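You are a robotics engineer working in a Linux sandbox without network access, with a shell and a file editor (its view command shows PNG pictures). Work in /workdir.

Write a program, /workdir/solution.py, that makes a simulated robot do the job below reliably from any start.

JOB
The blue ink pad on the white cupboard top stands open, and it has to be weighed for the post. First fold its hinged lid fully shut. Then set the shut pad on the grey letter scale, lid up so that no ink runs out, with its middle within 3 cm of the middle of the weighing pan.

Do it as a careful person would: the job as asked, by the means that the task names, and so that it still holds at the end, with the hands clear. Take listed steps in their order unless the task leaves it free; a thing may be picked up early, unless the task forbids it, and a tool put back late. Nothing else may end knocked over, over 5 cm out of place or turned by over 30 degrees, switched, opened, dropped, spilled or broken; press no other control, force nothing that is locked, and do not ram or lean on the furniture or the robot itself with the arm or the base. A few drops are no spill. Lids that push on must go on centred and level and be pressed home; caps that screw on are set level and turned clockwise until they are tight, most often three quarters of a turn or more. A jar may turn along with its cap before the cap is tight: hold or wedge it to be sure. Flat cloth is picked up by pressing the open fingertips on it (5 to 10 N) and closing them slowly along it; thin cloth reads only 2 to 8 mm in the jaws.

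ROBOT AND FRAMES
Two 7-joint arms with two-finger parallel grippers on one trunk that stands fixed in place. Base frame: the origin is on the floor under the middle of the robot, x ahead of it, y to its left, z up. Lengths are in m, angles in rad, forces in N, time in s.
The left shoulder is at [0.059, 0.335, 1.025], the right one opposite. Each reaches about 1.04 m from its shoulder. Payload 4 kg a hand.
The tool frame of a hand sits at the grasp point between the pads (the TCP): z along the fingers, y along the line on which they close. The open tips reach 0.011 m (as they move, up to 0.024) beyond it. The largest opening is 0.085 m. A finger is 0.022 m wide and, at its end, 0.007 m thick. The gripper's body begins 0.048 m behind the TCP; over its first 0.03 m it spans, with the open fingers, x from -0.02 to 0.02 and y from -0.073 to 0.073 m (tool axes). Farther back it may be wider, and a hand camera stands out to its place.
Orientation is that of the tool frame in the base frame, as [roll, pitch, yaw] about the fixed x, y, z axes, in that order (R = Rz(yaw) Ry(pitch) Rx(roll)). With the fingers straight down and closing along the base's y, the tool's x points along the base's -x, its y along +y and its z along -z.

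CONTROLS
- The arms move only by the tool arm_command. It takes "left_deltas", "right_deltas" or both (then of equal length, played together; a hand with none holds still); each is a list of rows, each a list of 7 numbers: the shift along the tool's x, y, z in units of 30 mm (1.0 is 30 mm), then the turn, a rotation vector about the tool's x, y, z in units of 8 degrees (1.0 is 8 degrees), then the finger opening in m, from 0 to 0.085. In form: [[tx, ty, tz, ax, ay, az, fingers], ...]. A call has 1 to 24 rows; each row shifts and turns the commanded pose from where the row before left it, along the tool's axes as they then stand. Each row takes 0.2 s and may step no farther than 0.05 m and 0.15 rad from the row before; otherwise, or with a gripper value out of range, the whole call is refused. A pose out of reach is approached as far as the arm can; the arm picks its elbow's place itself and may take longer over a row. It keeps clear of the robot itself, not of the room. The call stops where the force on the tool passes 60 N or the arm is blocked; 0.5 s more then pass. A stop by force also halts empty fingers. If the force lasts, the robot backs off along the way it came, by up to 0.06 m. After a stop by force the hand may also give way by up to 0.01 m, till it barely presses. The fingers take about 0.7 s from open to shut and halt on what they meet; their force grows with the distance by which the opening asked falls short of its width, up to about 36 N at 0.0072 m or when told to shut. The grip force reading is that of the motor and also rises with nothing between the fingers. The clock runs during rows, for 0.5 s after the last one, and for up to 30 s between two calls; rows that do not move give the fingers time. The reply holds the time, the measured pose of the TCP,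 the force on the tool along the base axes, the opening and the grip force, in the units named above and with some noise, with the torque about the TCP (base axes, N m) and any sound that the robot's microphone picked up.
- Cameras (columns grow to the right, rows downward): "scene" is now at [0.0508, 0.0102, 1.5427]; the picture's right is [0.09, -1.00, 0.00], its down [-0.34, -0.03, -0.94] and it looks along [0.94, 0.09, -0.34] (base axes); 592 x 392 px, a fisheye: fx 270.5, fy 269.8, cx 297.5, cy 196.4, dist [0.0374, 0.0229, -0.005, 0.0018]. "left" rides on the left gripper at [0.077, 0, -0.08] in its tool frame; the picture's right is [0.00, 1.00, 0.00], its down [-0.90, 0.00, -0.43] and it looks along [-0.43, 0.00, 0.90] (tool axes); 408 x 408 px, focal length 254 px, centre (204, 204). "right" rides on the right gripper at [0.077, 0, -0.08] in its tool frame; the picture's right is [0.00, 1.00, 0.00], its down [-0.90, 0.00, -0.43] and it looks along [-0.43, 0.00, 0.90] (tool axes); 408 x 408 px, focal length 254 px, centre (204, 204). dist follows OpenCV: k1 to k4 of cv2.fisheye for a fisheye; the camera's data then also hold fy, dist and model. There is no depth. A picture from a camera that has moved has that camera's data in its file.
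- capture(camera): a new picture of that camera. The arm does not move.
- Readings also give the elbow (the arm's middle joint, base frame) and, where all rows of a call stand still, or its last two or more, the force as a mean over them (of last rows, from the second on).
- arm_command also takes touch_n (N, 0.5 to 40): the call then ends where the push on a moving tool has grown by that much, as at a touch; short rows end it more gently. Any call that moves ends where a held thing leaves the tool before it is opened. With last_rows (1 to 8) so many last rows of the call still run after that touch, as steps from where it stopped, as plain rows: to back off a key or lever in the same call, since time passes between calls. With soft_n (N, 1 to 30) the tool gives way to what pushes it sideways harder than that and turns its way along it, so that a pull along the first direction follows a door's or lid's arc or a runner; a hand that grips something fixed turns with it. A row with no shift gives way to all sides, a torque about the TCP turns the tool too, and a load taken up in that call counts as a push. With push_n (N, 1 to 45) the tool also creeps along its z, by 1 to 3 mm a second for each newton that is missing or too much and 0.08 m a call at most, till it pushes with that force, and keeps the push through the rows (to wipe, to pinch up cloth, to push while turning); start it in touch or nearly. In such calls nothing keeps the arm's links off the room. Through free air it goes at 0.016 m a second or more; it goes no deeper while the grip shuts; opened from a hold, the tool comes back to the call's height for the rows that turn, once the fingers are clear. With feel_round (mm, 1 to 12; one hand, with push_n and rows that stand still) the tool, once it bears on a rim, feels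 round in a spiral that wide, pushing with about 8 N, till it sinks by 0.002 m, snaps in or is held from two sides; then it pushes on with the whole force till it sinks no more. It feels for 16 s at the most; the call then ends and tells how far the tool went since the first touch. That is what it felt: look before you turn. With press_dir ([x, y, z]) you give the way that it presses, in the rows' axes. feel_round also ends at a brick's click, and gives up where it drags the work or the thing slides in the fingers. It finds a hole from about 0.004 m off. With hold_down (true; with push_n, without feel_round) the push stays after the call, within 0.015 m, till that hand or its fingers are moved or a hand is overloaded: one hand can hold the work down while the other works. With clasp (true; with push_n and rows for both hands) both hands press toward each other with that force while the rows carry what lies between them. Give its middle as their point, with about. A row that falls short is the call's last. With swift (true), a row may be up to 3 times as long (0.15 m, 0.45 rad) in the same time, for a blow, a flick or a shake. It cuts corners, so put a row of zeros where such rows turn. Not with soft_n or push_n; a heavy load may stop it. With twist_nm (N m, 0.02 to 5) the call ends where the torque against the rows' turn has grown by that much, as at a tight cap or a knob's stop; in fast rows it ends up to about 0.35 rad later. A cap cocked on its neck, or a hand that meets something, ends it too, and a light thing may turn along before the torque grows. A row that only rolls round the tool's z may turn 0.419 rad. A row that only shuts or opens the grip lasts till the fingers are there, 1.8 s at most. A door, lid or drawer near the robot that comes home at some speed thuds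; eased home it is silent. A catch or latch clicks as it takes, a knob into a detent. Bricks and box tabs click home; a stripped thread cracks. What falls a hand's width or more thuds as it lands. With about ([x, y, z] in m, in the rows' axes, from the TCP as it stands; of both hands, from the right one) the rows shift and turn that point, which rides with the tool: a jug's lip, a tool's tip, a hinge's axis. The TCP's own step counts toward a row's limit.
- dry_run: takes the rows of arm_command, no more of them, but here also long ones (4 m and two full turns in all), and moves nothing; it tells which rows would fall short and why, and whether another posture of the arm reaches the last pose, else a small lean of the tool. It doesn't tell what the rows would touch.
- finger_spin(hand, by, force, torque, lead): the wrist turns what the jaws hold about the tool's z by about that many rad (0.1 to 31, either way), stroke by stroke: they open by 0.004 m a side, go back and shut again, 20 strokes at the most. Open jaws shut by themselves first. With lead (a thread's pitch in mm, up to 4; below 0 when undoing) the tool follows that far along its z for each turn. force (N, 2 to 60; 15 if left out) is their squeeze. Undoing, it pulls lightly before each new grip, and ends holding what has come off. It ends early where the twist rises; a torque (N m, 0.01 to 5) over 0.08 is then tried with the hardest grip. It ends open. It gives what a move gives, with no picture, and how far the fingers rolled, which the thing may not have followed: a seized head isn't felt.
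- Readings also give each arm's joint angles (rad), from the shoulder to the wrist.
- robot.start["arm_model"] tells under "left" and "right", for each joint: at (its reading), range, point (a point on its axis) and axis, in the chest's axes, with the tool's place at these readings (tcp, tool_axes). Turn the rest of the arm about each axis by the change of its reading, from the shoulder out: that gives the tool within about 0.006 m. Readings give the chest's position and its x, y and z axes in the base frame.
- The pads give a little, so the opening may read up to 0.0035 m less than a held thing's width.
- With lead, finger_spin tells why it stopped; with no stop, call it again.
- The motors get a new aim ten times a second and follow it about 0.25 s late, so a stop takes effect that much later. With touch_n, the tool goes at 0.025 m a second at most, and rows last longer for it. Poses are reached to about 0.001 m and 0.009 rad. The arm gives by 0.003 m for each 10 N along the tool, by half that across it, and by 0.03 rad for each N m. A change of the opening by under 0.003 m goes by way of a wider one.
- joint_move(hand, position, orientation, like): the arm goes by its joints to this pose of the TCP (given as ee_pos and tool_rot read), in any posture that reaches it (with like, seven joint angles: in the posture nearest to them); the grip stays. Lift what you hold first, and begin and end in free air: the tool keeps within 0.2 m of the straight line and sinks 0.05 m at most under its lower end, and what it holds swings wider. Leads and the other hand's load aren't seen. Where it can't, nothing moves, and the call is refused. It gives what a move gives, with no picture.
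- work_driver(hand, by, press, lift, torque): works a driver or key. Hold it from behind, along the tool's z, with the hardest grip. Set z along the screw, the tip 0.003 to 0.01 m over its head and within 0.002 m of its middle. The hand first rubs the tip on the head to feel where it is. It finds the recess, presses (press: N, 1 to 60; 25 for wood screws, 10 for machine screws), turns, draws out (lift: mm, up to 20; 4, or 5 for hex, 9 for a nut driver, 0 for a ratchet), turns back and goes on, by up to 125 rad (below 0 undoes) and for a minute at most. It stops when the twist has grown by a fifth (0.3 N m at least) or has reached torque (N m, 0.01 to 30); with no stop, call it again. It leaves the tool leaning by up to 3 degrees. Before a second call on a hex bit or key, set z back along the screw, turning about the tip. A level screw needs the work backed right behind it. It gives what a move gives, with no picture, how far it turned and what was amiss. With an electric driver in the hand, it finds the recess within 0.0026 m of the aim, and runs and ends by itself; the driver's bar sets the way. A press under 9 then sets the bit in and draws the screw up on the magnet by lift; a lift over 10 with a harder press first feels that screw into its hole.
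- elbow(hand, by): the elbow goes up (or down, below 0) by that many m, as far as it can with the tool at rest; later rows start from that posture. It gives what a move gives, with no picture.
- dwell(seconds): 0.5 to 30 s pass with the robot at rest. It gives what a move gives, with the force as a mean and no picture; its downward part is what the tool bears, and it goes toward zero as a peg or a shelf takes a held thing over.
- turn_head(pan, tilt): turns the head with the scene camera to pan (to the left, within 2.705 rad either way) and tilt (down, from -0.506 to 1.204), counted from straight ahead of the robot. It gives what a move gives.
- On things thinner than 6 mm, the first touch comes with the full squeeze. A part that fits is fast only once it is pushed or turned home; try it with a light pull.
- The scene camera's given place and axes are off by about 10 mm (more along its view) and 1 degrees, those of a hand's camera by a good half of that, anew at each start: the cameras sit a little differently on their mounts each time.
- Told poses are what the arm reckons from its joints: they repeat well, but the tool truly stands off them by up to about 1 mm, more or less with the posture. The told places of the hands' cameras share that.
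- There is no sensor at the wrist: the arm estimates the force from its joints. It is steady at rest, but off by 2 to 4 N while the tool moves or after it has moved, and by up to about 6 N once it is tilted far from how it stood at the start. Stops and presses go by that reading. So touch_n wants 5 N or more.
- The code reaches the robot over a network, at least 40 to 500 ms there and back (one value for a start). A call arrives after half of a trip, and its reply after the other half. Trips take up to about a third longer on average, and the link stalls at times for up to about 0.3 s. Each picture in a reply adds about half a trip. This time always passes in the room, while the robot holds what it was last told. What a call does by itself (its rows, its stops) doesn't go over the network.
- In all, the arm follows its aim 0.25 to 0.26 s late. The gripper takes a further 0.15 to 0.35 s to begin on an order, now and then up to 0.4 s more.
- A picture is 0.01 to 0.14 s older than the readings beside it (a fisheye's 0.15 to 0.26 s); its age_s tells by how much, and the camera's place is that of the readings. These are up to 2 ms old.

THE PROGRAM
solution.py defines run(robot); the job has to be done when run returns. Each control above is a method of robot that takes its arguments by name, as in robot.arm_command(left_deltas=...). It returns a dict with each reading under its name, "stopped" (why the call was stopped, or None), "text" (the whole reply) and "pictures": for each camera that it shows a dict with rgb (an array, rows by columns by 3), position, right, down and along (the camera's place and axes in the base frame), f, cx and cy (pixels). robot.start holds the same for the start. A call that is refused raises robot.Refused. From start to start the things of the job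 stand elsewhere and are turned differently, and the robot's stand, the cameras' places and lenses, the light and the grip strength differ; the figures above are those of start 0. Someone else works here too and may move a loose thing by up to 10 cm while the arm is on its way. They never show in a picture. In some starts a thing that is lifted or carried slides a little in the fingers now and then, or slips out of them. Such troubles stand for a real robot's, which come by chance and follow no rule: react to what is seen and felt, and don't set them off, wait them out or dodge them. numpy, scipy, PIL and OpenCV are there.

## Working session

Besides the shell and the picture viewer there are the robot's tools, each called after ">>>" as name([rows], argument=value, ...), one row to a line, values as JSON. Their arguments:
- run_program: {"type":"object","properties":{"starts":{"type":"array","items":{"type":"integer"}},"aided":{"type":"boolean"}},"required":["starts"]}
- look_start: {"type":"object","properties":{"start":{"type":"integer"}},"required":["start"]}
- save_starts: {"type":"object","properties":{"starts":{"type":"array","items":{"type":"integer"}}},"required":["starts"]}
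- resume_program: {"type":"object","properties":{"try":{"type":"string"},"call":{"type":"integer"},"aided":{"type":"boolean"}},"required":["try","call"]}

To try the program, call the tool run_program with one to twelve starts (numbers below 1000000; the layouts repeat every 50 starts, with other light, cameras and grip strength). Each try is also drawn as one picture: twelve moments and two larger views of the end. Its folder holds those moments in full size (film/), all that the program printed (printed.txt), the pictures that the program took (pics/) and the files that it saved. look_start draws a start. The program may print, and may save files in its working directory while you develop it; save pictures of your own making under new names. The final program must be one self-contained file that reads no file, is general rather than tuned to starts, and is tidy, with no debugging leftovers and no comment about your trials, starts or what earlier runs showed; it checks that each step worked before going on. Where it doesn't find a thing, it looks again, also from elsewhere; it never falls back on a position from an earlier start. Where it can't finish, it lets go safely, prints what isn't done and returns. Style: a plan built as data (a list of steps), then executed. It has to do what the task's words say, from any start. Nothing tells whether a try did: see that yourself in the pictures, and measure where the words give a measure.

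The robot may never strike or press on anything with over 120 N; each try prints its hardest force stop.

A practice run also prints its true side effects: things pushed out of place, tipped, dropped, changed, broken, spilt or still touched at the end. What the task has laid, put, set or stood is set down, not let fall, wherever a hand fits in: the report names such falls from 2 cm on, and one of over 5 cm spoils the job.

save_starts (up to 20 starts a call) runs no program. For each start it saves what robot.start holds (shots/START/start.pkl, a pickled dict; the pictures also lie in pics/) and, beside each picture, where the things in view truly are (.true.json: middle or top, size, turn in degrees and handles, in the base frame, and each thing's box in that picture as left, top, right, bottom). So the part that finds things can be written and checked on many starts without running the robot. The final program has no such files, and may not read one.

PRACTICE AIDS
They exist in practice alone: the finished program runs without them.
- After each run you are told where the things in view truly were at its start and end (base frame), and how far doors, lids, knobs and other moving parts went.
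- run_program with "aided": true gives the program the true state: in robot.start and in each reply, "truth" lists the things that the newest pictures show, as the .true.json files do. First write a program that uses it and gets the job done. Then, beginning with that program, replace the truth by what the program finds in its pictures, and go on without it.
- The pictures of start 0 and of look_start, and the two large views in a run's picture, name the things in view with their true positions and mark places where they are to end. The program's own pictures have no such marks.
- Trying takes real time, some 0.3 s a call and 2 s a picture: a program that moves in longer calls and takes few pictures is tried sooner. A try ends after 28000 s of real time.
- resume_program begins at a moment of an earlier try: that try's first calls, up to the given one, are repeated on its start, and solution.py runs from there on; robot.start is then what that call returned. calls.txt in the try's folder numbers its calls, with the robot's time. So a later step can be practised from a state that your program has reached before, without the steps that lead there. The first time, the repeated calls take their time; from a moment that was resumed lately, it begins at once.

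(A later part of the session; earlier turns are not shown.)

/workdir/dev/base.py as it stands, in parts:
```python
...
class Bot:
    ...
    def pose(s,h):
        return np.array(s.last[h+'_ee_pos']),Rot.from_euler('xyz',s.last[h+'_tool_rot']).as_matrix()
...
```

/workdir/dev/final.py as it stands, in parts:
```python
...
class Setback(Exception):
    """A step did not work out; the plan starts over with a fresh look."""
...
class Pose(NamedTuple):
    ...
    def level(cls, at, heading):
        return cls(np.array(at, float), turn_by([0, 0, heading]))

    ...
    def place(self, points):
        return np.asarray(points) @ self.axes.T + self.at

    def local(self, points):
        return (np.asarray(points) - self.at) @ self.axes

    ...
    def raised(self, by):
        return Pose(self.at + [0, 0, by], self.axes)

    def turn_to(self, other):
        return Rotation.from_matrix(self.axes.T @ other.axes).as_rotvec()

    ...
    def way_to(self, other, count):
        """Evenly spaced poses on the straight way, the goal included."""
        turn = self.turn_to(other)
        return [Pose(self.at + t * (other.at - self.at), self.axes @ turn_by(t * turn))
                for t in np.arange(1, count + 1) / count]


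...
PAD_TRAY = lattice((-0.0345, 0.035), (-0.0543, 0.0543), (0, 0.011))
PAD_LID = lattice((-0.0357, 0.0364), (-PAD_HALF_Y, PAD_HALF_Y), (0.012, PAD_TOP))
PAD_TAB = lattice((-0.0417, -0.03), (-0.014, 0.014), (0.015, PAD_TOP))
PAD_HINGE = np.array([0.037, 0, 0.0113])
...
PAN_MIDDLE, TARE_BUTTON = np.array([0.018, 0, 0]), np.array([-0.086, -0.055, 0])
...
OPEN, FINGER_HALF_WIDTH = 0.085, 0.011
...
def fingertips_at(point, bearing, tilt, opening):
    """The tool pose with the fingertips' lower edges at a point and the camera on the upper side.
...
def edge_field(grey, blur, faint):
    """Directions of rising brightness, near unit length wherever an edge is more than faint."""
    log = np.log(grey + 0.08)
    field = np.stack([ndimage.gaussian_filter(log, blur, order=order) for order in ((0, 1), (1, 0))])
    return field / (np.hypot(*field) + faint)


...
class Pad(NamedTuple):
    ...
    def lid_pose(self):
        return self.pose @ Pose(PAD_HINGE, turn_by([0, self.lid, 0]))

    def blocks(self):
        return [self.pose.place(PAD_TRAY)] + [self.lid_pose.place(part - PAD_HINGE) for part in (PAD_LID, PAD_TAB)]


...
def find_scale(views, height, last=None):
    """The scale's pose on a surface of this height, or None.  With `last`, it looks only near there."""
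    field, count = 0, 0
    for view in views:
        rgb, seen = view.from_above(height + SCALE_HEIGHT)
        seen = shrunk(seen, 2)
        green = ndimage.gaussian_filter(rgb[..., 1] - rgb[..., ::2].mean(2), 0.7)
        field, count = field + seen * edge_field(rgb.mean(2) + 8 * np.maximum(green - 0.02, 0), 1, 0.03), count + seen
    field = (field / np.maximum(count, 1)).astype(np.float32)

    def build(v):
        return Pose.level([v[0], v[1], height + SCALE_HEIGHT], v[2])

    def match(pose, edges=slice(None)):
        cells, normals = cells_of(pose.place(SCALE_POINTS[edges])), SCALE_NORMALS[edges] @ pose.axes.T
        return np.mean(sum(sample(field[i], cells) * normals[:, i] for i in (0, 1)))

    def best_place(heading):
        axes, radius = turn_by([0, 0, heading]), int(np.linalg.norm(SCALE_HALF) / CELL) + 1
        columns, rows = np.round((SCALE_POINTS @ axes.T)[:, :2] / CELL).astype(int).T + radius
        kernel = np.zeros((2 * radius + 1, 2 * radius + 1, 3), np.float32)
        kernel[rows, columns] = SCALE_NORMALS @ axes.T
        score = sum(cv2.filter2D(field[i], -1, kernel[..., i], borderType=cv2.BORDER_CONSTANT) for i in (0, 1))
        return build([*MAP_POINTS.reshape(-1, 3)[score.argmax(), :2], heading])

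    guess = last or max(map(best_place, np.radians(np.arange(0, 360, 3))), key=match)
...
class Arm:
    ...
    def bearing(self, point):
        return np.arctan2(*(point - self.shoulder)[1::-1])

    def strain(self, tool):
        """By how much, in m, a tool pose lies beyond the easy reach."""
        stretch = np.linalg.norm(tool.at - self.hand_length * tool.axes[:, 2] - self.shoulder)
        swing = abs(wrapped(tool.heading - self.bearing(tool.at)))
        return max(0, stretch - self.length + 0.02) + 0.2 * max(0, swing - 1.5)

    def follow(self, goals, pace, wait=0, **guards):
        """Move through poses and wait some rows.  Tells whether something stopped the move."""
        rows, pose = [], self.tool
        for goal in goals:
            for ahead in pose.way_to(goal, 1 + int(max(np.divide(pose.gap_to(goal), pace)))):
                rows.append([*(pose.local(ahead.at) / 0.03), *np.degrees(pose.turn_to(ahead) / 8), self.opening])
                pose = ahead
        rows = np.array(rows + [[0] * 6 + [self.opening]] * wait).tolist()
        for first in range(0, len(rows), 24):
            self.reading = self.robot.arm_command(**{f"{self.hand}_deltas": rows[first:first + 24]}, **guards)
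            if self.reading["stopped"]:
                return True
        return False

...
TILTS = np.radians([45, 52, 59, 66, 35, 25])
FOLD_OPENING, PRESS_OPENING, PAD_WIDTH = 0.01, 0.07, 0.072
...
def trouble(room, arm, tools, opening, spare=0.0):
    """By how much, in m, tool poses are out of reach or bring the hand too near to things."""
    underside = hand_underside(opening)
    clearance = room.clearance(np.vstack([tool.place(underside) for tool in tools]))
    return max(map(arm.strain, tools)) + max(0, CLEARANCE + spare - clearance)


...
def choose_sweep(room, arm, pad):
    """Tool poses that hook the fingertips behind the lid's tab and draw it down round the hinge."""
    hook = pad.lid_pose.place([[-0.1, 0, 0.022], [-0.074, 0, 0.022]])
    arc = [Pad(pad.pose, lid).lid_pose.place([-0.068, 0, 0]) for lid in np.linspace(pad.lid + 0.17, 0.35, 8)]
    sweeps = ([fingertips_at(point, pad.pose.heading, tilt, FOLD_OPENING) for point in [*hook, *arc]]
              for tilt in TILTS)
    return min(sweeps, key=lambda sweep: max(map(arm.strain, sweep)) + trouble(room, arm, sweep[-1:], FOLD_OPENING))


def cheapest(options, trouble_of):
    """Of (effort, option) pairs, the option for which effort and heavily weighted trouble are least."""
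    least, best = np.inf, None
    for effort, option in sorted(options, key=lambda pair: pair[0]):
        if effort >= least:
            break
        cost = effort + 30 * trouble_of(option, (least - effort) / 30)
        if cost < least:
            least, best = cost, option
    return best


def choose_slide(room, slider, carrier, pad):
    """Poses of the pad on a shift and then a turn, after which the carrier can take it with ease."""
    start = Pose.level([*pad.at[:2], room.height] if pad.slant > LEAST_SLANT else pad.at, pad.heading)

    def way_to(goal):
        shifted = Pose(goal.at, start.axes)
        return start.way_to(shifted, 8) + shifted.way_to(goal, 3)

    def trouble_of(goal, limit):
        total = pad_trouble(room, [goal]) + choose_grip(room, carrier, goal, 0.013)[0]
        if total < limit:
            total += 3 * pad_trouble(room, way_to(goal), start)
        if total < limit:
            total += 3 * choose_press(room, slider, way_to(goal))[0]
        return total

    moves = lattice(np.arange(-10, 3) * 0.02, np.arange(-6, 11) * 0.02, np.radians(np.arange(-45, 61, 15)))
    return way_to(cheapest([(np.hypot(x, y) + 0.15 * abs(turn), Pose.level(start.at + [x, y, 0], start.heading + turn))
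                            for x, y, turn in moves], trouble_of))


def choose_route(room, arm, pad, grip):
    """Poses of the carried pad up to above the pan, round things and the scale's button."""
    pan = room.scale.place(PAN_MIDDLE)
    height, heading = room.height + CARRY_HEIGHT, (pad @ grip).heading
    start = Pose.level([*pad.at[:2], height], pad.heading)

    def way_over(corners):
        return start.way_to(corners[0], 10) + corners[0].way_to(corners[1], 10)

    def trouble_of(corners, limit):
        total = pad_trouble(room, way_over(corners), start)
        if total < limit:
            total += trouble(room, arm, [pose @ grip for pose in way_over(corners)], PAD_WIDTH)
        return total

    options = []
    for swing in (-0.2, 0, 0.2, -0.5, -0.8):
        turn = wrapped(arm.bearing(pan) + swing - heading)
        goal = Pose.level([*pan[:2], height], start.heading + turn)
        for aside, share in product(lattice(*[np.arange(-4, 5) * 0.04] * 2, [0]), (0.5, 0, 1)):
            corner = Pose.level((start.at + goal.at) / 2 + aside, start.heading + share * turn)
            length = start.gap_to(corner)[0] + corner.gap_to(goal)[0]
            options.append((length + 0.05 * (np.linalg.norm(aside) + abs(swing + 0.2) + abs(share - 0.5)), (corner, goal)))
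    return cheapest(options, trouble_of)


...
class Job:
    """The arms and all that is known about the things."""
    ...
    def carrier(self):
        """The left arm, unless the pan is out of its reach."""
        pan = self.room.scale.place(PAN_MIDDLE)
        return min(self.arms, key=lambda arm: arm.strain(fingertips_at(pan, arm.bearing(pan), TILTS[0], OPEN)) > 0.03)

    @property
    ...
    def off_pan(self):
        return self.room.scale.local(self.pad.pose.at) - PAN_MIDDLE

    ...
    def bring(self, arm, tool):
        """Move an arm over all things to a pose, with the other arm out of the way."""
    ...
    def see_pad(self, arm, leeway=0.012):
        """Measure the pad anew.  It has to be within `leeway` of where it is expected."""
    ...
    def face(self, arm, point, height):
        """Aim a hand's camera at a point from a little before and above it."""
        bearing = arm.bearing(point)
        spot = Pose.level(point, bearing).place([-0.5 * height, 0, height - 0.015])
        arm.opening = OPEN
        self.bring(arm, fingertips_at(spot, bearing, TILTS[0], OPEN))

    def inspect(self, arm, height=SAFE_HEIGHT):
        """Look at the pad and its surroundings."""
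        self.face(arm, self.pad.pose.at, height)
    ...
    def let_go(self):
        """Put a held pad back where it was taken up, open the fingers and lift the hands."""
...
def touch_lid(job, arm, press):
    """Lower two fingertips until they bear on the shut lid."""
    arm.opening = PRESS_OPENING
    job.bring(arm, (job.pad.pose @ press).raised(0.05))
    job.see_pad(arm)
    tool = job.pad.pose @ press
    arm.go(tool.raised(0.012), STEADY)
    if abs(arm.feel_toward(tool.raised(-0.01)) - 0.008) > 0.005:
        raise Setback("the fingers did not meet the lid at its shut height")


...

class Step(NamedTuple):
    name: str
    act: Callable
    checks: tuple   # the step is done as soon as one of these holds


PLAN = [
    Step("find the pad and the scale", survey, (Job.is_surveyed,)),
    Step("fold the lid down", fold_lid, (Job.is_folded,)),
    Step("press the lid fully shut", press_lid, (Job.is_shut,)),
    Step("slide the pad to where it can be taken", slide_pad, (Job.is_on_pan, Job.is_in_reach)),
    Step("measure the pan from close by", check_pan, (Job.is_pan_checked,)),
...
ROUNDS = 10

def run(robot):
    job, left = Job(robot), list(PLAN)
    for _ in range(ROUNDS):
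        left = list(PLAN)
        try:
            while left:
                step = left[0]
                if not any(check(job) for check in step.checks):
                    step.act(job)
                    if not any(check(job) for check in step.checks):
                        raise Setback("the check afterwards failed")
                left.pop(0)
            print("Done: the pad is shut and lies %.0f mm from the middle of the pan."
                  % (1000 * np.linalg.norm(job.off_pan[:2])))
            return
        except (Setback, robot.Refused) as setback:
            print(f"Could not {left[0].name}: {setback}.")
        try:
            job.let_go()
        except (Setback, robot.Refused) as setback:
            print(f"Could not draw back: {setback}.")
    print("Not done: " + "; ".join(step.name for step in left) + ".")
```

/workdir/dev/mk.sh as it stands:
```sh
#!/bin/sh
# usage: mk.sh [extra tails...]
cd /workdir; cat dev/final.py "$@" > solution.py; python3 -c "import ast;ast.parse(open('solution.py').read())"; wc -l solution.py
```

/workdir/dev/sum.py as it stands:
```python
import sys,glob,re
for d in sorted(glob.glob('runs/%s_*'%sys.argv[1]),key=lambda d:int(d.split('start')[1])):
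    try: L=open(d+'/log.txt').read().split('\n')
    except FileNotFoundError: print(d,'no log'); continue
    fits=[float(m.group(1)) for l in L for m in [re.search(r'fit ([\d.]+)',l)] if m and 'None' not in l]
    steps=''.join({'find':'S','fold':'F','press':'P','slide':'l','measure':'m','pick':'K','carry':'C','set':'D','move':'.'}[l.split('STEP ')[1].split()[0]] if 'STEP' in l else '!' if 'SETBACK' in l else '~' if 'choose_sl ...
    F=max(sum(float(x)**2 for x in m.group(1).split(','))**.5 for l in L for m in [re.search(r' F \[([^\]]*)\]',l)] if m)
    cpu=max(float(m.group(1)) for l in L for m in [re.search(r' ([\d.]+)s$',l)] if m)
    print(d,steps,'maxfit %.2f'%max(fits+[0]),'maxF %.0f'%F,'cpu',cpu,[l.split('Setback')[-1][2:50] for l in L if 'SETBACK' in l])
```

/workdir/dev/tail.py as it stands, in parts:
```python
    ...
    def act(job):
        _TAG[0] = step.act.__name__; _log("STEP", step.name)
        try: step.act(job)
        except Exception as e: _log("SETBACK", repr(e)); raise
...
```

```bash
cd /workdir; python3 - <<'E'
p='dev/final.py'; s=open(p).read()
def rep(a,b):
    global s
    assert s.count(a)==1,(s.count(a),a); s=s.replace(a,b)
rep('''    arm.opening = PRESS_OPENING
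    job.bring(arm, (job.pad.pose @ press).raised(0.05))
    job.see_pad(arm)
    tool = job.pad.pose @ press
''','''    arm.opening = OPEN
    job.bring(arm, (job.pad.pose @ press).raised(0.08))
    job.see_pad(arm)
    tool, arm.opening = job.pad.pose @ press, PRESS_OPENING
''')
i=s.index('class Step(NamedTuple)'); j=s.index('PLAN = [')
s=s[:i]+'''class Step(NamedTuple):
    name: str
    act: Callable
    checks: tuple   # the step is done as soon as one of these holds

    def is_done(self, job):
        return any(check(job) for check in self.checks)


'''+s[j:]
i=s.index('def run(robot):')
s=s[:i]+'''def execute(plan, job, mishaps):
    """Take the steps that are still open, in order.  Returns those that a setback has left undone."""
    for number, step in enumerate(plan):
        try:
            if not step.is_done(job):
                step.act(job)
                if not step.is_done(job):
                    raise Setback("the check afterwards failed")
        except mishaps as mishap:
            print(f"Could not {step.name}: {mishap}.")
            return plan[number:]
    return []


def run(robot):
    job, mishaps = Job(robot), (Setback, robot.Refused)
    for _ in range(ROUNDS):
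        undone = execute(PLAN, job, mishaps)
        if not undone:
            distance = 1000 * np.linalg.norm(job.off_pan[:2])
            print(f"Done: the pad is shut and lies {distance:.0f} mm from the middle of the pan.")
            return
        try:
            job.let_go()
        except mishaps as mishap:
            print(f"Could not draw back: {mishap}.")
    print("Not done: " + "; ".join(step.name for step in undone) + ".")
'''
open(p,'w').write(s)
E
dev/mk.sh dev/tail.py; awk 'length>110{print FILENAME": "FNR": "length}' dev/final.py; python3 -m pyflakes dev/final.py 2>&1 | head
```

```text
1035 solution.py
dev/final.py: 325: 115
dev/final.py: 392: 118
dev/final.py: 407: 111
dev/final.py: 512: 113
dev/final.py: 610: 116
dev/final.py: 642: 119
dev/final.py: 668: 123
dev/final.py: 691: 118
python3.13: No module named pyflakes
```

>>> run_program(starts=[51,53,54,55,56,58,61,62,63,64,65,67])

```text
start 51: the program ran to its end; ended at 127 s after 76 calls; force stops 0; side effects: none; picture: runs/013_start51/film.png
truly, at the start (base frame, m): ink pad lid middle [0.839, -0.058, 0.848], turned to 95.1 degrees (shut 0.0, open 170.0); ink pad middle [0.794, -0.058, 0.807], turned -90.0 degrees; letter scale pan top [0.806, 0.153, 0.818], turned -90.0 degrees; letter scale tare button middle [0.702, 0.098, 0.819], slid to -0.0 (shut 0.0, open 0.002); letter scale middle [0.788, 0.153, 0.809], turned -90.0 degrees
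truly, at the end (base frame, m): ink pad lid middle [0.807, 0.155, 0.833], turned to -0.0 degrees (shut 0.0, open 170.0); ink pad middle [0.808, 0.156, 0.825], turned -25.0 degrees; letter scale pan top [0.806, 0.153, 0.818], turned -90.0 degrees; pickup card middle [0.74, -0.31, 0.8], turned 0.0 degrees; new tape roll middle [0.758, -0.46, 0.824], turned 0.0 degrees; letter scale tare button middle [0.702, 0.098, 0.819], slid to -0.0 (shut 0.0, open 0.002); teaspoon middle [0.748, -0.565, 0.807], turned 3.0 degrees; letter scale middle [0.788, 0.153, 0.809], turned -90.0 degrees
truly, parts that move: ink pad lid turns from 0 (shut) to 170 (open) degrees: 95.1 at the start, -0 to 95.1 on the way, -0 at the end; letter scale tare button slides from 0 (shut) to 2 (open) mm: -0 at the start, -0 to -0 on the way, -0 at the end; top supply cupboard drawer slides from 0 (shut) to 308 (open) mm: 0 at the start, 0 to 0 on the way, 0 at the end; left supply cupboard door turns from 0 (shut) to 108 (open) degrees: 0 at the start, 0 to 0 on the way, 0 at the end
Done: the pad is shut and lies 1 mm from the middle of the pan.

start 53: the program ran to its end; ended at 146 s after 90 calls; force stops 0; side effects: none; picture: runs/013_start53/film.png
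truly, at the start (base frame, m): ink pad lid middle [0.887, -0.035, 0.848], turned to 95.1 degrees (shut 0.0, open 170.0); ink pad middle [0.842, -0.035, 0.807], turned -90.0 degrees; letter scale pan top [0.942, 0.19, 0.818], turned -90.0 degrees; pickup card middle [0.79, -0.31, 0.8], turned 0.0 degrees; letter scale tare button middle [0.838, 0.135, 0.819], slid to -0.0 (shut 0.0, open 0.002)
truly, at the end (base frame, m): ink pad lid middle [0.944, 0.191, 0.833], turned to -0.0 degrees (shut 0.0, open 170.0); ink pad middle [0.945, 0.192, 0.825], turned -21.0 degrees; letter scale pan top [0.942, 0.19, 0.818], turned -90.0 degrees; pickup card middle [0.79, -0.31, 0.8], turned 0.0 degrees; new tape roll middle [0.808, -0.46, 0.824], turned 0.0 degrees
truly, parts that move: ink pad lid turns from 0 (shut) to 170 (open) degrees: 95.1 at the start, -0 to 95.1 on the way, -0 at the end; letter scale tare button slides from 0 (shut) to 2 (open) mm: -0 at the start, -0 to -0 on the way, -0 at the end; top supply cupboard drawer slides from 0 (shut) to 308 (open) mm: 0 at the start, 0 to 0 on the way, 0 at the end; left supply cupboard door turns from 0 (shut) to 108 (open) degrees: 0 at the start, 0 to 0 on the way, 0 at the end
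Done: the pad is shut and lies 1 mm from the middle of the pan.

start 54: the program ran to its end; ended at 96 s after 63 calls; force stops 0; side effects: none; picture: runs/013_start54/film.png
truly, at the start (base frame, m): ink pad lid middle [0.671, -0.162, 0.848], turned to 95.1 degrees (shut 0.0, open 170.0); ink pad middle [0.626, -0.162, 0.807], turned -90.0 degrees; letter scale pan top [0.791, 0.19, 0.818], turned -90.0 degrees; letter scale tare button middle [0.687, 0.135, 0.819], slid to -0.0 (shut 0.0, open 0.002); pickup card middle [0.69, -0.31, 0.8], turned 0.0 degrees; new tape roll middle [0.708, -0.46, 0.824], turned 0.0 degrees; letter scale middle [0.773, 0.19, 0.809], turned -90.0 degrees
truly, at the end (base frame, m): ink pad lid middle [0.793, 0.191, 0.833], turned to -0.0 degrees (shut 0.0, open 170.0); ink pad middle [0.793, 0.192, 0.825], turned -22.0 degrees; letter scale pan top [0.791, 0.19, 0.818], turned -90.0 degrees; new tape roll middle [0.708, -0.46, 0.824], turned 0.0 degrees; pickup card middle [0.69, -0.31, 0.8], turned 0.0 degrees; letter scale tare button middle [0.687, 0.135, 0.819], slid to -0.0 (shut 0.0, open 0.002); teaspoon middle [0.698, -0.565, 0.807], turned 3.0 degrees; letter scale middle [0.773, 0.19, 0.809], turned -90.0 degrees; red-edged seal sticker middle [0.879, -0.422, 0.828], turned -82.0 degrees; mug middle [0.668, -0.67, 0.847], turned 100.0 degrees
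truly, parts that move: ink pad lid turns from 0 (shut) to 170 (open) degrees: 95.1 at the start, -0 to 95.1 on the way, -0 at the end; letter scale tare button slides from 0 (shut) to 2 (open) mm: -0 at the start, -0 to -0 on the way, -0 at the end; top supply cupboard drawer slides from 0 (shut) to 308 (open) mm: 0 at the start, 0 to 0 on the way, 0 at the end
Done: the pad is shut and lies 1 mm from the middle of the pan.

start 55: the program ran to its end; ended at 95 s after 58 calls; force stops 0; side effects: none; picture: runs/013_start55/film.png
truly, at the start (base frame, m): ink pad lid middle [0.779, 0.011, 0.848], turned to 95.1 degrees (shut 0.0, open 170.0); ink pad middle [0.734, 0.011, 0.807], turned -90.0 degrees; letter scale pan top [0.806, 0.216, 0.818], turned -90.0 degrees; letter scale tare button middle [0.702, 0.161, 0.819], slid to -0.0 (shut 0.0, open 0.002); letter scale middle [0.788, 0.216, 0.809], turned -90.0 degrees
truly, at the end (base frame, m): ink pad lid middle [0.807, 0.22, 0.833], turned to -0.0 degrees (shut 0.0, open 170.0); ink pad middle [0.807, 0.22, 0.825], turned -20.0 degrees; letter scale pan top [0.806, 0.216, 0.818], turned -90.0 degrees; pickup card middle [0.74, -0.36, 0.8], turned 0.0 degrees; new tape roll middle [0.758, -0.51, 0.824], turned 0.0 degrees; letter scale tare button middle [0.702, 0.161, 0.819], slid to -0.0 (shut 0.0, open 0.002); letter scale middle [0.788, 0.216, 0.809], turned -90.0 degrees
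truly, parts that move: ink pad lid turns from 0 (shut) to 170 (open) degrees: 95.1 at the start, -0 to 95.1 on the way, -0 at the end; letter scale tare button slides from 0 (shut) to 2 (open) mm: -0 at the start, -0 to -0 on the way, -0 at the end; left supply cupboard door turns from 0 (shut) to 108 (open) degrees: 0 at the start, 0 to 0 on the way, 0 at the end
Done: the pad is shut and lies 1 mm from the middle of the pan.

start 56: the program ran to its end; ended at 122 s after 81 calls; force stops 0; side effects: none; picture: runs/013_start56/film.png
truly, at the start (base frame, m): ink pad lid middle [0.775, -0.17, 0.848], turned to 95.1 degrees (shut 0.0, open 170.0); ink pad middle [0.73, -0.17, 0.807], turned -90.0 degrees; letter scale pan top [0.923, 0.09, 0.818], turned -90.0 degrees; pickup card middle [0.79, -0.41, 0.8], turned 0.0 degrees; new tape roll middle [0.808, -0.56, 0.824], turned 0.0 degrees
truly, at the end (base frame, m): ink pad lid middle [0.926, 0.091, 0.833], turned to -0.0 degrees (shut 0.0, open 170.0); ink pad middle [0.927, 0.092, 0.825], turned -27.0 degrees; letter scale pan top [0.923, 0.09, 0.818], turned -90.0 degrees; pickup card middle [0.79, -0.41, 0.8], turned 0.0 degrees; new tape roll middle [0.808, -0.56, 0.824], turned 0.0 degrees
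truly, parts that move: ink pad lid turns from 0 (shut) to 170 (open) degrees: 95.1 at the start, -0 to 95.1 on the way, -0 at the end; letter scale tare button slides from 0 (shut) to 2 (open) mm: -0 at the start, -0 to -0 on the way, -0 at the end; top supply cupboard drawer slides from 0 (shut) to 308 (open) mm: 0 at the start, 0 to 0 on the way, 0 at the end; left supply cupboard door turns from 0 (shut) to 108 (open) degrees: 0 at the start, 0 to 0 on the way, 0 at the end
Done: the pad is shut and lies 3 mm from the middle of the pan.

start 58: the program ran to its end; ended at 119 s after 76 calls; force stops 0; side effects: none; picture: runs/013_start58/film.png
truly, at the start (base frame, m): ink pad lid middle [0.922, -0.237, 0.848], turned to 95.1 degrees (shut 0.0, open 170.0); ink pad middle [0.877, -0.237, 0.807], turned -90.0 degrees; letter scale pan top [0.903, 0.14, 0.818], turned -90.0 degrees; pickup card middle [0.79, -0.36, 0.8], turned 0.0 degrees; letter scale tare button middle [0.799, 0.085, 0.819], slid to -0.0 (shut 0.0, open 0.002)
truly, at the end (base frame, m): ink pad lid middle [0.907, 0.142, 0.833], turned to -0.0 degrees (shut 0.0, open 170.0); ink pad middle [0.908, 0.142, 0.825], turned -24.0 degrees; letter scale pan top [0.903, 0.14, 0.818], turned -90.0 degrees; pickup card middle [0.79, -0.36, 0.8], turned 0.0 degrees; new tape roll middle [0.808, -0.51, 0.824], turned 0.0 degrees
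truly, parts that move: ink pad lid turns from 0 (shut) to 170 (open) degrees: 95.1 at the start, -0 to 95.1 on the way, -0 at the end; letter scale tare button slides from 0 (shut) to 2 (open) mm: -0 at the start, -0 to -0 on the way, -0 at the end; top supply cupboard drawer slides from 0 (shut) to 308 (open) mm: 0 at the start, 0 to 0 on the way, 0 at the end
Done: the pad is shut and lies 2 mm from the middle of the pan.

start 61: the program ran to its end; ended at 103 s after 64 calls; force stops 0; side effects: none; picture: runs/013_start61/film.png
truly, at the start (base frame, m): ink pad lid middle [0.689, -0.201, 0.848], turned to 95.1 degrees (shut 0.0, open 170.0); ink pad middle [0.644, -0.201, 0.807], turned -90.0 degrees; letter scale pan top [0.756, 0.001, 0.818], turned -90.0 degrees; letter scale tare button middle [0.652, -0.054, 0.819], slid to -0.0 (shut 0.0, open 0.002); letter scale middle [0.738, 0.001, 0.809], turned -90.0 degrees; pickup card middle [0.69, -0.41, 0.8], turned 0.0 degrees
truly, at the end (base frame, m): ink pad lid middle [0.759, 0.003, 0.833], turned to -0.0 degrees (shut 0.0, open 170.0); ink pad middle [0.76, 0.004, 0.825], turned -37.0 degrees; letter scale pan top [0.756, 0.001, 0.818], turned -90.0 degrees; pickup card middle [0.69, -0.41, 0.8], turned 0.0 degrees; new tape roll middle [0.708, -0.56, 0.824], turned 0.0 degrees; letter scale tare button middle [0.652, -0.054, 0.819], slid to -0.0 (shut 0.0, open 0.002)
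truly, parts that move: ink pad lid turns from 0 (shut) to 170 (open) degrees: 95.1 at the start, -0 to 95.1 on the way, -0 at the end; letter scale tare button slides from 0 (shut) to 2 (open) mm: -0 at the start, -0 to -0 on the way, -0 at the end; top supply cupboard drawer slides from 0 (shut) to 308 (open) mm: 0 at the start, 0 to 0 on the way, 0 at the end; left supply cupboard door turns from 0 (shut) to 108 (open) degrees: 0 at the start, 0 to 0 on the way, 0 at the end
Done: the pad is shut and lies 2 mm from the middle of the pan.

start 62: the program ran to its end; ended at 181 s after 106 calls; force stops 0; side effects: none; picture: runs/013_start62/film.png
truly, at the start (base frame, m): ink pad lid middle [0.882, -0.114, 0.848], turned to 95.1 degrees (shut 0.0, open 170.0); ink pad middle [0.837, -0.114, 0.807], turned -90.0 degrees; letter scale pan top [0.855, 0.19, 0.818], turned -90.0 degrees; pickup card middle [0.74, -0.31, 0.8], turned 0.0 degrees; new tape roll middle [0.758, -0.46, 0.824], turned 0.0 degrees; letter scale tare button middle [0.751, 0.135, 0.819], slid to -0.0 (shut 0.0, open 0.002)
truly, at the end (base frame, m): ink pad lid middle [0.856, 0.192, 0.833], turned to -0.0 degrees (shut 0.0, open 170.0); ink pad middle [0.856, 0.193, 0.825], turned -21.0 degrees; letter scale pan top [0.855, 0.19, 0.818], turned -90.0 degrees; new tape roll middle [0.758, -0.46, 0.824], turned 0.0 degrees; pickup card middle [0.74, -0.31, 0.8], turned 0.0 degrees; letter scale tare button middle [0.751, 0.135, 0.819], slid to -0.0 (shut 0.0, open 0.002); teaspoon middle [0.748, -0.565, 0.807], turned 3.0 degrees; letter scale middle [0.837, 0.19, 0.809], turned -90.0 degrees
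truly, parts that move: ink pad lid turns from 0 (shut) to 170 (open) degrees: 95.1 at the start, -0 to 95.1 on the way, -0 at the end; letter scale tare button slides from 0 (shut) to 2 (open) mm: -0 at the start, -0 to -0 on the way, -0 at the end; top supply cupboard drawer slides from 0 (shut) to 308 (open) mm: 0 at the start, 0 to 0 on the way, 0 at the end
Could not pick the pad up: the pad slipped out of the fingers.
Done: the pad is shut and lies 1 mm from the middle of the pan.

start 63: the program ran to its end; ended at 97 s after 66 calls; force stops 0; side effects: none; picture: runs/013_start63/film.png
truly, at the start (base frame, m): ink pad lid middle [0.781, -0.225, 0.848], turned to 95.1 degrees (shut 0.0, open 170.0); ink pad middle [0.736, -0.225, 0.807], turned -90.0 degrees; letter scale pan top [0.756, 0.052, 0.818], turned -90.0 degrees; letter scale tare button middle [0.652, -0.003, 0.819], slid to -0.0 (shut 0.0, open 0.002); letter scale middle [0.738, 0.052, 0.809], turned -90.0 degrees; pickup card middle [0.69, -0.36, 0.8], turned 0.0 degrees; new tape roll middle [0.708, -0.51, 0.824], turned 0.0 degrees; rubber stamp middle [0.858, -0.128, 0.839], turned -90.0 degrees
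truly, at the end (base frame, m): ink pad lid middle [0.758, 0.054, 0.833], turned to -0.0 degrees (shut 0.0, open 170.0); ink pad middle [0.758, 0.055, 0.825], turned -34.0 degrees; letter scale pan top [0.756, 0.052, 0.818], turned -90.0 degrees; pickup card middle [0.69, -0.36, 0.8], turned 0.0 degrees; new tape roll middle [0.708, -0.51, 0.824], turned 0.0 degrees; teaspoon middle [0.698, -0.615, 0.807], turned 3.0 degrees; red-edged seal sticker middle [0.879, -0.472, 0.828], turned -82.0 degrees
truly, parts that move: ink pad lid turns from 0 (shut) to 170 (open) degrees: 95.1 at the start, -0 to 95.1 on the way, -0 at the end; letter scale tare button slides from 0 (shut) to 2 (open) mm: -0 at the start, -0 to -0 on the way, -0 at the end; top supply cupboard drawer slides from 0 (shut) to 308 (open) mm: 0 at the start, 0 to 0 on the way, 0 at the end; left supply cupboard door turns from 0 (shut) to 108 (open) degrees: 0 at the start, 0 to 0 on the way, 0 at the end
Done: the pad is shut and lies 0 mm from the middle of the pan.

start 64: the program ran to its end; ended at 103 s after 64 calls; force stops 0; side effects: none; picture: runs/013_start64/film.png
truly, at the start (base frame, m): ink pad lid middle [0.731, -0.16, 0.848], turned to 95.1 degrees (shut 0.0, open 170.0); ink pad middle [0.686, -0.16, 0.807], turned -90.0 degrees; letter scale pan top [0.756, 0.189, 0.818], turned -90.0 degrees; letter scale tare button middle [0.652, 0.134, 0.819], slid to -0.0 (shut 0.0, open 0.002); letter scale middle [0.738, 0.189, 0.809], turned -90.0 degrees; pickup card middle [0.69, -0.36, 0.8], turned 0.0 degrees; rubber stamp middle [0.858, 0.009, 0.839], turned -90.0 degrees
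truly, at the end (base frame, m): ink pad lid middle [0.758, 0.192, 0.833], turned to -0.0 degrees (shut 0.0, open 170.0); ink pad middle [0.759, 0.193, 0.825], turned -23.0 degrees; letter scale pan top [0.756, 0.189, 0.818], turned -90.0 degrees; pickup card middle [0.69, -0.36, 0.8], turned 0.0 degrees; new tape roll middle [0.708, -0.51, 0.824], turned 0.0 degrees; letter scale tare button middle [0.652, 0.134, 0.819], slid to -0.0 (shut 0.0, open 0.002); letter scale middle [0.738, 0.189, 0.809], turned -90.0 degrees; teaspoon middle [0.698, -0.615, 0.807], turned 3.0 degrees; red-edged seal sticker middle [0.879, -0.472, 0.828], turned -82.0 degrees
truly, parts that move: ink pad lid turns from 0 (shut) to 170 (open) degrees: 95.1 at the start, -0 to 95.1 on the way, -0 at the end; letter scale tare button slides from 0 (shut) to 2 (open) mm: -0 at the start, -0 to -0 on the way, -0 at the end; top supply cupboard drawer slides from 0 (shut) to 308 (open) mm: 0 at the start, 0 to 0 on the way, 0 at the end; left supply cupboard door turns from 0 (shut) to 108 (open) degrees: 0 at the start, 0 to 0 on the way, 0 at the end
Done: the pad is shut and lies 2 mm from the middle of the pan.

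start 65: the program ran to its end; ended at 129 s after 83 calls; force stops 0; side effects: none; picture: runs/013_start65/film.png
truly, at the start (base frame, m): ink pad lid middle [0.787, -0.158, 0.848], turned to 95.1 degrees (shut 0.0, open 170.0); ink pad middle [0.742, -0.158, 0.807], turned -90.0 degrees; letter scale pan top [0.806, 0.049, 0.818], turned -90.0 degrees; letter scale tare button middle [0.702, -0.006, 0.819], slid to -0.0 (shut 0.0, open 0.002); pickup card middle [0.74, -0.36, 0.8], turned 0.0 degrees; new tape roll middle [0.758, -0.51, 0.824], turned 0.0 degrees; letter scale middle [0.788, 0.049, 0.809], turned -90.0 degrees
truly, at the end (base frame, m): ink pad lid middle [0.808, 0.051, 0.833], turned to -0.0 degrees (shut 0.0, open 170.0); ink pad middle [0.809, 0.051, 0.825], turned -32.0 degrees; letter scale pan top [0.806, 0.049, 0.818], turned -90.0 degrees; pickup card middle [0.74, -0.36, 0.8], turned 0.0 degrees; new tape roll middle [0.758, -0.51, 0.824], turned 0.0 degrees
truly, parts that move: ink pad lid turns from 0 (shut) to 170 (open) degrees: 95.1 at the start, -0 to 95.1 on the way, -0 at the end; letter scale tare button slides from 0 (shut) to 2 (open) mm: -0 at the start, -0 to -0 on the way, -0 at the end; top supply cupboard drawer slides from 0 (shut) to 308 (open) mm: 0 at the start, 0 to 0 on the way, 0 at the end; left supply cupboard door turns from 0 (shut) to 108 (open) degrees: 0 at the start, 0 to 0 on the way, 0 at the end
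Done: the pad is shut and lies 1 mm from the middle of the pan.

start 67: the program ran to its end; ended at 178 s after 106 calls; force stops 0; side effects: none; picture: runs/013_start67/film.png
truly, at the start (base frame, m): ink pad lid middle [0.919, -0.192, 0.848], turned to 95.1 degrees (shut 0.0, open 170.0); ink pad middle [0.874, -0.192, 0.807], turned -90.0 degrees; letter scale pan top [0.771, 0.14, 0.818], turned -90.0 degrees; letter scale tare button middle [0.667, 0.085, 0.819], slid to -0.0 (shut 0.0, open 0.002); letter scale middle [0.753, 0.14, 0.809], turned -90.0 degrees; rubber stamp middle [0.873, -0.04, 0.839], turned -90.0 degrees
truly, at the end (base frame, m): ink pad lid middle [0.775, 0.142, 0.833], turned to -0.0 degrees (shut 0.0, open 170.0); ink pad middle [0.775, 0.143, 0.825], turned -27.0 degrees; letter scale pan top [0.771, 0.14, 0.818], turned -90.0 degrees; pickup card middle [0.74, -0.36, 0.8], turned 0.0 degrees; new tape roll middle [0.758, -0.51, 0.824], turned 0.0 degrees; letter scale tare button middle [0.667, 0.085, 0.819], slid to -0.0 (shut 0.0, open 0.002); letter scale middle [0.753, 0.14, 0.809], turned -90.0 degrees
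truly, parts that move: ink pad lid turns from 0 (shut) to 170 (open) degrees: 95.1 at the start, -0 to 95.1 on the way, -0 at the end; letter scale tare button slides from 0 (shut) to 2 (open) mm: -0 at the start, -0 to -0 on the way, -0 at the end; top supply cupboard drawer slides from 0 (shut) to 308 (open) mm: 0 at the start, 0 to 0 on the way, 0 at the end; left supply cupboard door turns from 0 (shut) to 108 (open) degrees: 0 at the start, 0 to 0 on the way, 0 at the end
Could not pick the pad up: the pad slipped out of the fingers.
Done: the pad is shut and lies 2 mm from the middle of the pan.
```

```bash
cd /workdir; python3 dev/sum.py 013; for s in 62 67; do echo == $s; grep -n -B14 -A12 SETBACK runs/013_start$s/log.txt | cut -c1-190; done
```

```text
runs/013_start51 SFPl~mKCD. maxfit 0.48 maxF 12 cpu 2.8 []
runs/013_start53 SFPl~~mKCD. maxfit 0.40 maxF 13 cpu 3.6 []
runs/013_start54 SFPmKCD. maxfit 0.47 maxF 5 cpu 2.3 []
runs/013_start55 SFPmKCD. maxfit 0.52 maxF 5 cpu 3.3 []
runs/013_start56 SFPl~mKCD. maxfit 0.48 maxF 10 cpu 3.3 []
runs/013_start58 SFPl~mKCD. maxfit 0.52 maxF 13 cpu 3.4 []
runs/013_start61 SFPmKCD. maxfit 0.42 maxF 4 cpu 4.5 []
runs/013_start62 SFPl~mK!SmKCD. maxfit 0.47 maxF 10 cpu 2.9 ["the pad slipped out of the fingers')"]
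runs/013_start63 SFPmKCD. maxfit 0.55 maxF 4 cpu 2.7 []
runs/013_start64 SFPmKCD. maxfit 0.61 maxF 6 cpu 2.8 []
runs/013_start65 SFPl~~mKCD. maxfit 0.49 maxF 13 cpu 3.0 []
runs/013_start67 SFPl~mK!SmKCD. maxfit 0.49 maxF 13 cpu 2.9 ["the pad slipped out of the fingers')"]
== 62
67-  96.5    move left [ 0.8029 -0.0731  0.931 ] err 0.4mm 0.004 F [-0.7, -2.7, -2.0] w 0.0853 q [ 0.1  1.2 -0.6  0.6 -0.   0.9  0.9]  
68-  96.5 look 12 left
69-  96.5   track_pad [ 0.8195 -0.1123  0.7992] hd 23.2 slant 0.0 lid 0.0 fit 0.39 0.0s
70-  99.2    move left [ 0.8035 -0.0742  0.8506] err 0.6mm 0.004 F [-1.5, -2.8, -2.3] w 0.0853 q [ 0.1  1.3 -0.7  0.7 -0.   0.7  1. ]  
71-  99.2 look 13 left
72-  99.2   track_pad [ 0.8191 -0.1129  0.7983] hd 23.3 slant 0.0 lid 0.0 fit 0.32 0.1s
73- 100.6    move left [ 0.8022 -0.0747  0.8401] err 0.5mm 0.004 F [-1.4, -3.1, -1.4] w 0.0853 q [ 0.1  1.3 -0.6  0.7 -0.   0.7  1. ]  
74- 102.2    move left [ 0.8025 -0.075   0.8201] err 0.2mm 0.006 F [-1.1, -1.5, -1.4] w 0.0853 q [ 0.1  1.3 -0.7  0.7 -0.   0.7  1. ] {'touch_n': 6} 
75- 102.2 look 14 left
76- 102.2   track_pad [ 0.8188 -0.113   0.7978] hd 23.4 slant 0.0 lid 0.0 fit 0.22 0.0s
77- 104.9    move left [ 0.8024 -0.0748  0.8201]  F [-1.2, -2.9, -2.3] w 0.0721 q [ 0.1  1.3 -0.7  0.7 -0.   0.7  1. ]  
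78- 104.9 look 15 left
79- 104.9   track_pad [ 0.8185 -0.1135  0.7979] hd 23.6 slant 0.0 lid 0.0 fit 0.16 0.1s
80- 107.8    move left [ 0.8028 -0.0748  0.8595] err 0.5mm 0.003 F [-1.3, -2.1, -3.0] w 0.0 q [ 0.1  1.3 -0.6  0.7 -0.   0.7  1. ]  stopped in row 4 (left hand): the held thing left the tool
81: 107.8 SETBACK Setback('the pad slipped out of the fingers')
82- 110.0    move left [ 0.8028 -0.0748  0.8595]  F [-1.0, -2.8, -2.1] w 0.0853 q [ 0.1  1.3 -0.6  0.7 -0.   0.7  1. ]  
83- 111.4    move left [ 0.8025 -0.0742  0.937 ] err 1.2mm 0.001 F [-1.2, -1.9, -1.3] w 0.0853 q [ 0.1  1.2 -0.6  0.6 -0.   0.9  0.9]  
84- 111.4 STEP find the pad and the scale
85- 114.7    move left [0.6043 0.1699 1.1652] err 0.5mm 0.011 F [2.1, -0.8, -1.6] w 0.0853 q [ 0.4  0.3  0.   1.3  0.2  1.1 -0.4]  
86- 114.7 look 16 left
87- 117.3    move right [ 0.6052 -0.1696  1.1633] err 1.7mm 0.003 F [-2.3, 0.1, 1.4] w 0.0853 q [ 0.2  0.3 -0.3  1.3  0.3  1.2 -0.5]  
88- 118.2    move right [ 0.6041 -0.17    1.1656] err 0.9mm 0.004 F [-2.3, -0.9, 0.9] w 0.0853 q [ 0.2  0.3 -0.3  1.3  0.3  1.2 -0.5]  
89- 118.2 look 17 right
90- 120.4    move left [0.7154 0.1698 1.1637] err 1.4mm 0.006 F [0.0, 0.8, -2.1] w 0.0853 q [ 0.3  0.6  0.   0.8  0.1  1.3 -0.3]  
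91- 120.4 look 18 left
92- 122.4    move right [ 0.7146 -0.1702  1.1647] err 0.2mm 0.006 F [-2.4, 0.5, 3.1] w 0.0853 q [ 0.2  0.6 -0.2  0.8  0.3  1.3 -0.4]  
93- 122.4 look 19 right
== 67
68-  96.0   track_pad [ 0.7995 -0.1904  0.8   ] hd 26.0 slant 0.0 lid 0.0 fit 0.42 0.1s
69-  98.5    move left [ 0.7825 -0.1526  0.8528] err 1.5mm 0.007 F [-2.4, -1.8, 0.7] w 0.0851 q [ 0.3  1.3 -0.6  0.7  0.   0.6  0.8]  
70-  99.4    move left [ 0.7808 -0.1529  0.8514] err 0.8mm 0.006 F [-0.4, -0.4, -1.5] w 0.0851 q [ 0.3  1.3 -0.6  0.7  0.   0.6  0.8]  
71-  99.4 look 13 left
72-  99.4   track_pad [ 0.7989 -0.1907  0.7993] hd 26.1 slant 0.0 lid 0.0 fit 0.46 0.1s
73- 100.7    move left [ 0.7798 -0.155   0.8418] err 1.8mm 0.005 F [-1.4, -1.3, -0.2] w 0.0851 q [ 0.3  1.3 -0.6  0.7  0.   0.6  0.8]  
74- 101.5    move left [ 0.7806 -0.1526  0.841 ] err 1.0mm 0.007 F [-0.5, -0.4, 1.1] w 0.0851 q [ 0.3  1.3 -0.6  0.7  0.   0.6  0.8]  
75- 103.0    move left [ 0.7815 -0.1543  0.821 ] err 1.2mm 0.005 F [-0.8, 0.1, 2.2] w 0.0851 q [ 0.3  1.3 -0.6  0.7  0.   0.6  0.8] {'touch_n': 6} 
76- 103.0 look 14 left
77- 103.0   track_pad [ 0.7988 -0.1907  0.799 ] hd 26.1 slant 0.0 lid 0.0 fit 0.40 0.0s
78- 105.5    move left [ 0.7817 -0.1542  0.8218]  F [-0.4, -0.5, 2.3] w 0.0721 q [ 0.3  1.3 -0.6  0.7  0.   0.6  0.8]  
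79- 105.5 look 15 left
80- 105.5   track_pad [ 0.8    -0.1908  0.7992] hd 25.7 slant 0.0 lid 0.0 fit 0.31 0.1s
81- 108.1    move left [ 0.7813 -0.1537  0.8608] err 0.6mm 0.002 F [-1.3, -0.4, -0.6] w 0.0 q [ 0.3  1.3 -0.6  0.7  0.   0.7  0.8]  stopped in row 4 (left hand): the held thing left the tool
82: 108.1 SETBACK Setback('the pad slipped out of the fingers')
83- 110.4    move left [ 0.7813 -0.1537  0.8608]  F [-1.5, -0.2, -1.3] w 0.0851 q [ 0.3  1.3 -0.6  0.7  0.   0.7  0.8]  
84- 111.9    move left [ 0.7817 -0.1536  0.9393] err 0.4mm 0.000 F [-0.2, -1.2, 0.0] w 0.0851 q [ 0.3  1.2 -0.6  0.6  0.   0.8  0.7]  
85- 111.9 STEP find the pad and the scale
86- 115.7    move left [0.6044 0.1713 1.1648] err 1.3mm 0.003 F [0.0, 0.4, 0.0] w 0.0851 q [ 0.4  0.3  0.   1.3  0.2  1.1 -0.4]  
87- 115.7 look 16 left
88- 119.0    move right [ 0.604  -0.1706  1.1656] err 1.1mm 0.005 F [0.8, -1.4, 0.5] w 0.0851 q [-0.1  0.4 -0.7  1.2  0.5  1.2 -0.6]  
89- 119.0 look 17 right
90- 120.8    move left [0.7156 0.1696 1.1642] err 1.3mm 0.004 F [-1.0, -0.2, 0.6] w 0.0851 q [ 0.3  0.6  0.   0.8  0.1  1.3 -0.3]  
91- 120.8 look 18 left
92- 122.7    move right [ 0.7142 -0.1696  1.1642] err 0.8mm 0.006 F [-0.7, -0.8, -0.6] w 0.0851 q [ 0.   0.6 -0.7  0.8  0.6  1.4 -0.5]  
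93- 122.7 look 19 right
94- 122.7   search_pad [ 0.7993 -0.1893  0.8006] hd 24.6 slant 0.0 lid 0.0 fit 0.13 2.7s
```

View /workdir/runs/013_start67/film.png

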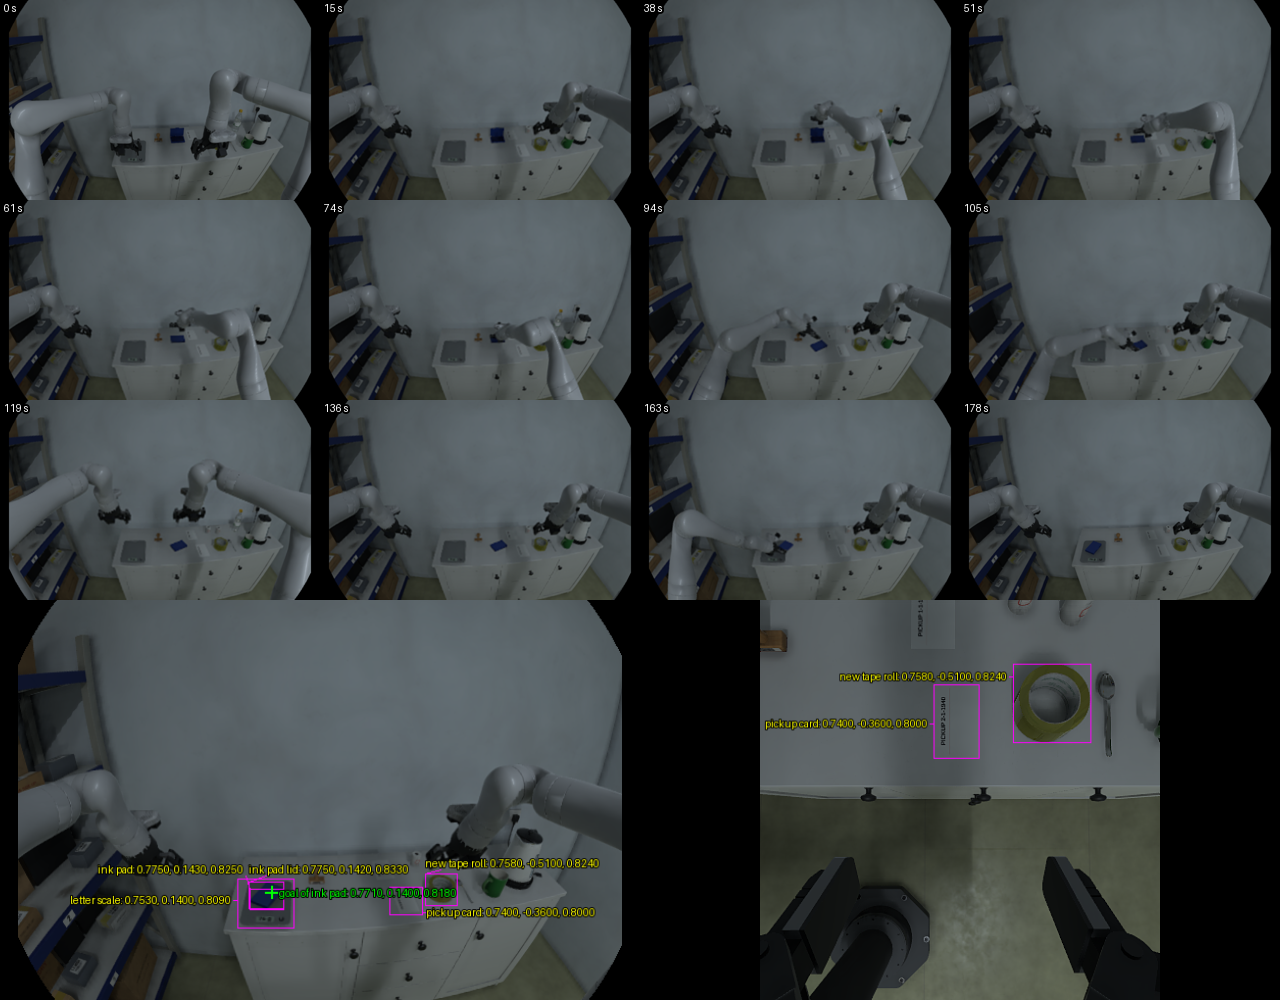

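```bash
cd /workdir; python3 - <<'E'
p='dev/final.py'; s=open(p).read()
def rep(a,b):
    global s
    assert s.count(a)==1,(s.count(a),a); s=s.replace(a,b)
rep('''        return [self.pose.place(PAD_TRAY)] + [self.lid_pose.place(part - PAD_HINGE) for part in (PAD_LID, PAD_TAB)]
''','''        lid = [self.lid_pose.place(part - PAD_HINGE) for part in (PAD_LID, PAD_TAB)]
        return [self.pose.place(PAD_TRAY), *lid]
''')
rep('''        field, count = field + seen * edge_field(rgb.mean(2) + 8 * np.maximum(green - 0.02, 0), 1, 0.03), count + seen
''','''        grey = rgb.mean(2) + 8 * np.maximum(green - 0.02, 0)
        field, count = field + seen * edge_field(grey, 1, 0.03), count + seen
''')
rep('''        score = sum(cv2.filter2D(field[i], -1, kernel[..., i], borderType=cv2.BORDER_CONSTANT) for i in (0, 1))
''','''        score = sum(cv2.filter2D(field[i], -1, kernel[..., i], borderType=cv2.BORDER_CONSTANT)
                    for i in (0, 1))
''')
rep('''                rows.append([*(pose.local(ahead.at) / 0.03), *np.degrees(pose.turn_to(ahead) / 8), self.opening])
''','''                shift, turn = pose.local(ahead.at) / 0.03, np.degrees(pose.turn_to(ahead)) / 8
                rows.append([*shift, *turn, self.opening])
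''')
rep('''    return min(sweeps, key=lambda sweep: max(map(arm.strain, sweep)) + trouble(room, arm, sweep[-1:], FOLD_OPENING))
''','''    return min(sweeps, key=lambda sweep: max(map(arm.strain, sweep))
               + trouble(room, arm, sweep[-1:], FOLD_OPENING))
''')
rep('''    return way_to(cheapest([(np.hypot(x, y) + 0.15 * abs(turn), Pose.level(start.at + [x, y, 0], start.heading + turn))
                            for x, y, turn in moves], trouble_of))
''','''    options = [(np.hypot(x, y) + 0.15 * abs(turn), Pose.level(start.at + [x, y, 0], start.heading + turn))
               for x, y, turn in moves]
    return way_to(cheapest(options, trouble_of))
''')
rep('''            options.append((length + 0.05 * (np.linalg.norm(aside) + abs(swing + 0.2) + abs(share - 0.5)), (corner, goal)))
''','''            awkwardness = np.linalg.norm(aside) + abs(swing + 0.2) + abs(share - 0.5)
            options.append((length + 0.05 * awkwardness, (corner, goal)))
''')
rep('''        pan = self.room.scale.place(PAN_MIDDLE)
        return min(self.arms, key=lambda arm: arm.strain(fingertips_at(pan, arm.bearing(pan), TILTS[0], OPEN)) > 0.03)
''','''        (left, right), pan = self.arms, self.room.scale.place(PAN_MIDDLE)
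        strains = [arm.strain(fingertips_at(pan, arm.bearing(pan), TILTS[0], OPEN)) for arm in self.arms]
        return right if strains[0] > 0.03 >= strains[1] else left
''')
rep('''    """Of (effort, option) pairs, the option for which effort and heavily weighted trouble are least."""
''','''    """Of (effort, option) pairs, the option for which effort and heavily weighted trouble are least.

    `trouble_of(option, limit)` may stop adding up once it has passed the limit.
    """
''')
open(p,'w').write(s)
import ast,collections
t=ast.parse(s)
names=collections.Counter(n.id for n in ast.walk(t) if isinstance(n,ast.Name) and isinstance(n.ctx,ast.Load))
attrs=collections.Counter(n.attr for n in ast.walk(t) if isinstance(n,ast.Attribute))
for n in ast.walk(t):
    if isinstance(n,(ast.FunctionDef,ast.ClassDef)) and not names[n.name] and not attrs[n.name]: print('unused',n.name)
    if isinstance(n,ast.Name) and isinstance(n.ctx,ast.Store) and not names[n.id] and not attrs[n.id]: print('unused var',n.id,n.lineno)
E
dev/mk.sh dev/tail.py; awk 'length>110{print FILENAME": "FNR": "length}' dev/final.py
```

```text
unused __matmul__
unused __init__
unused __init__
unused __init__
unused __init__
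unused var _ 867
unused var _ 985
unused var _ 365
unused var _ 527
unused var _ 114
unused var _ 114
unused var _ 115
unused var _ 116
unused var _ 381
1046 solution.py
```

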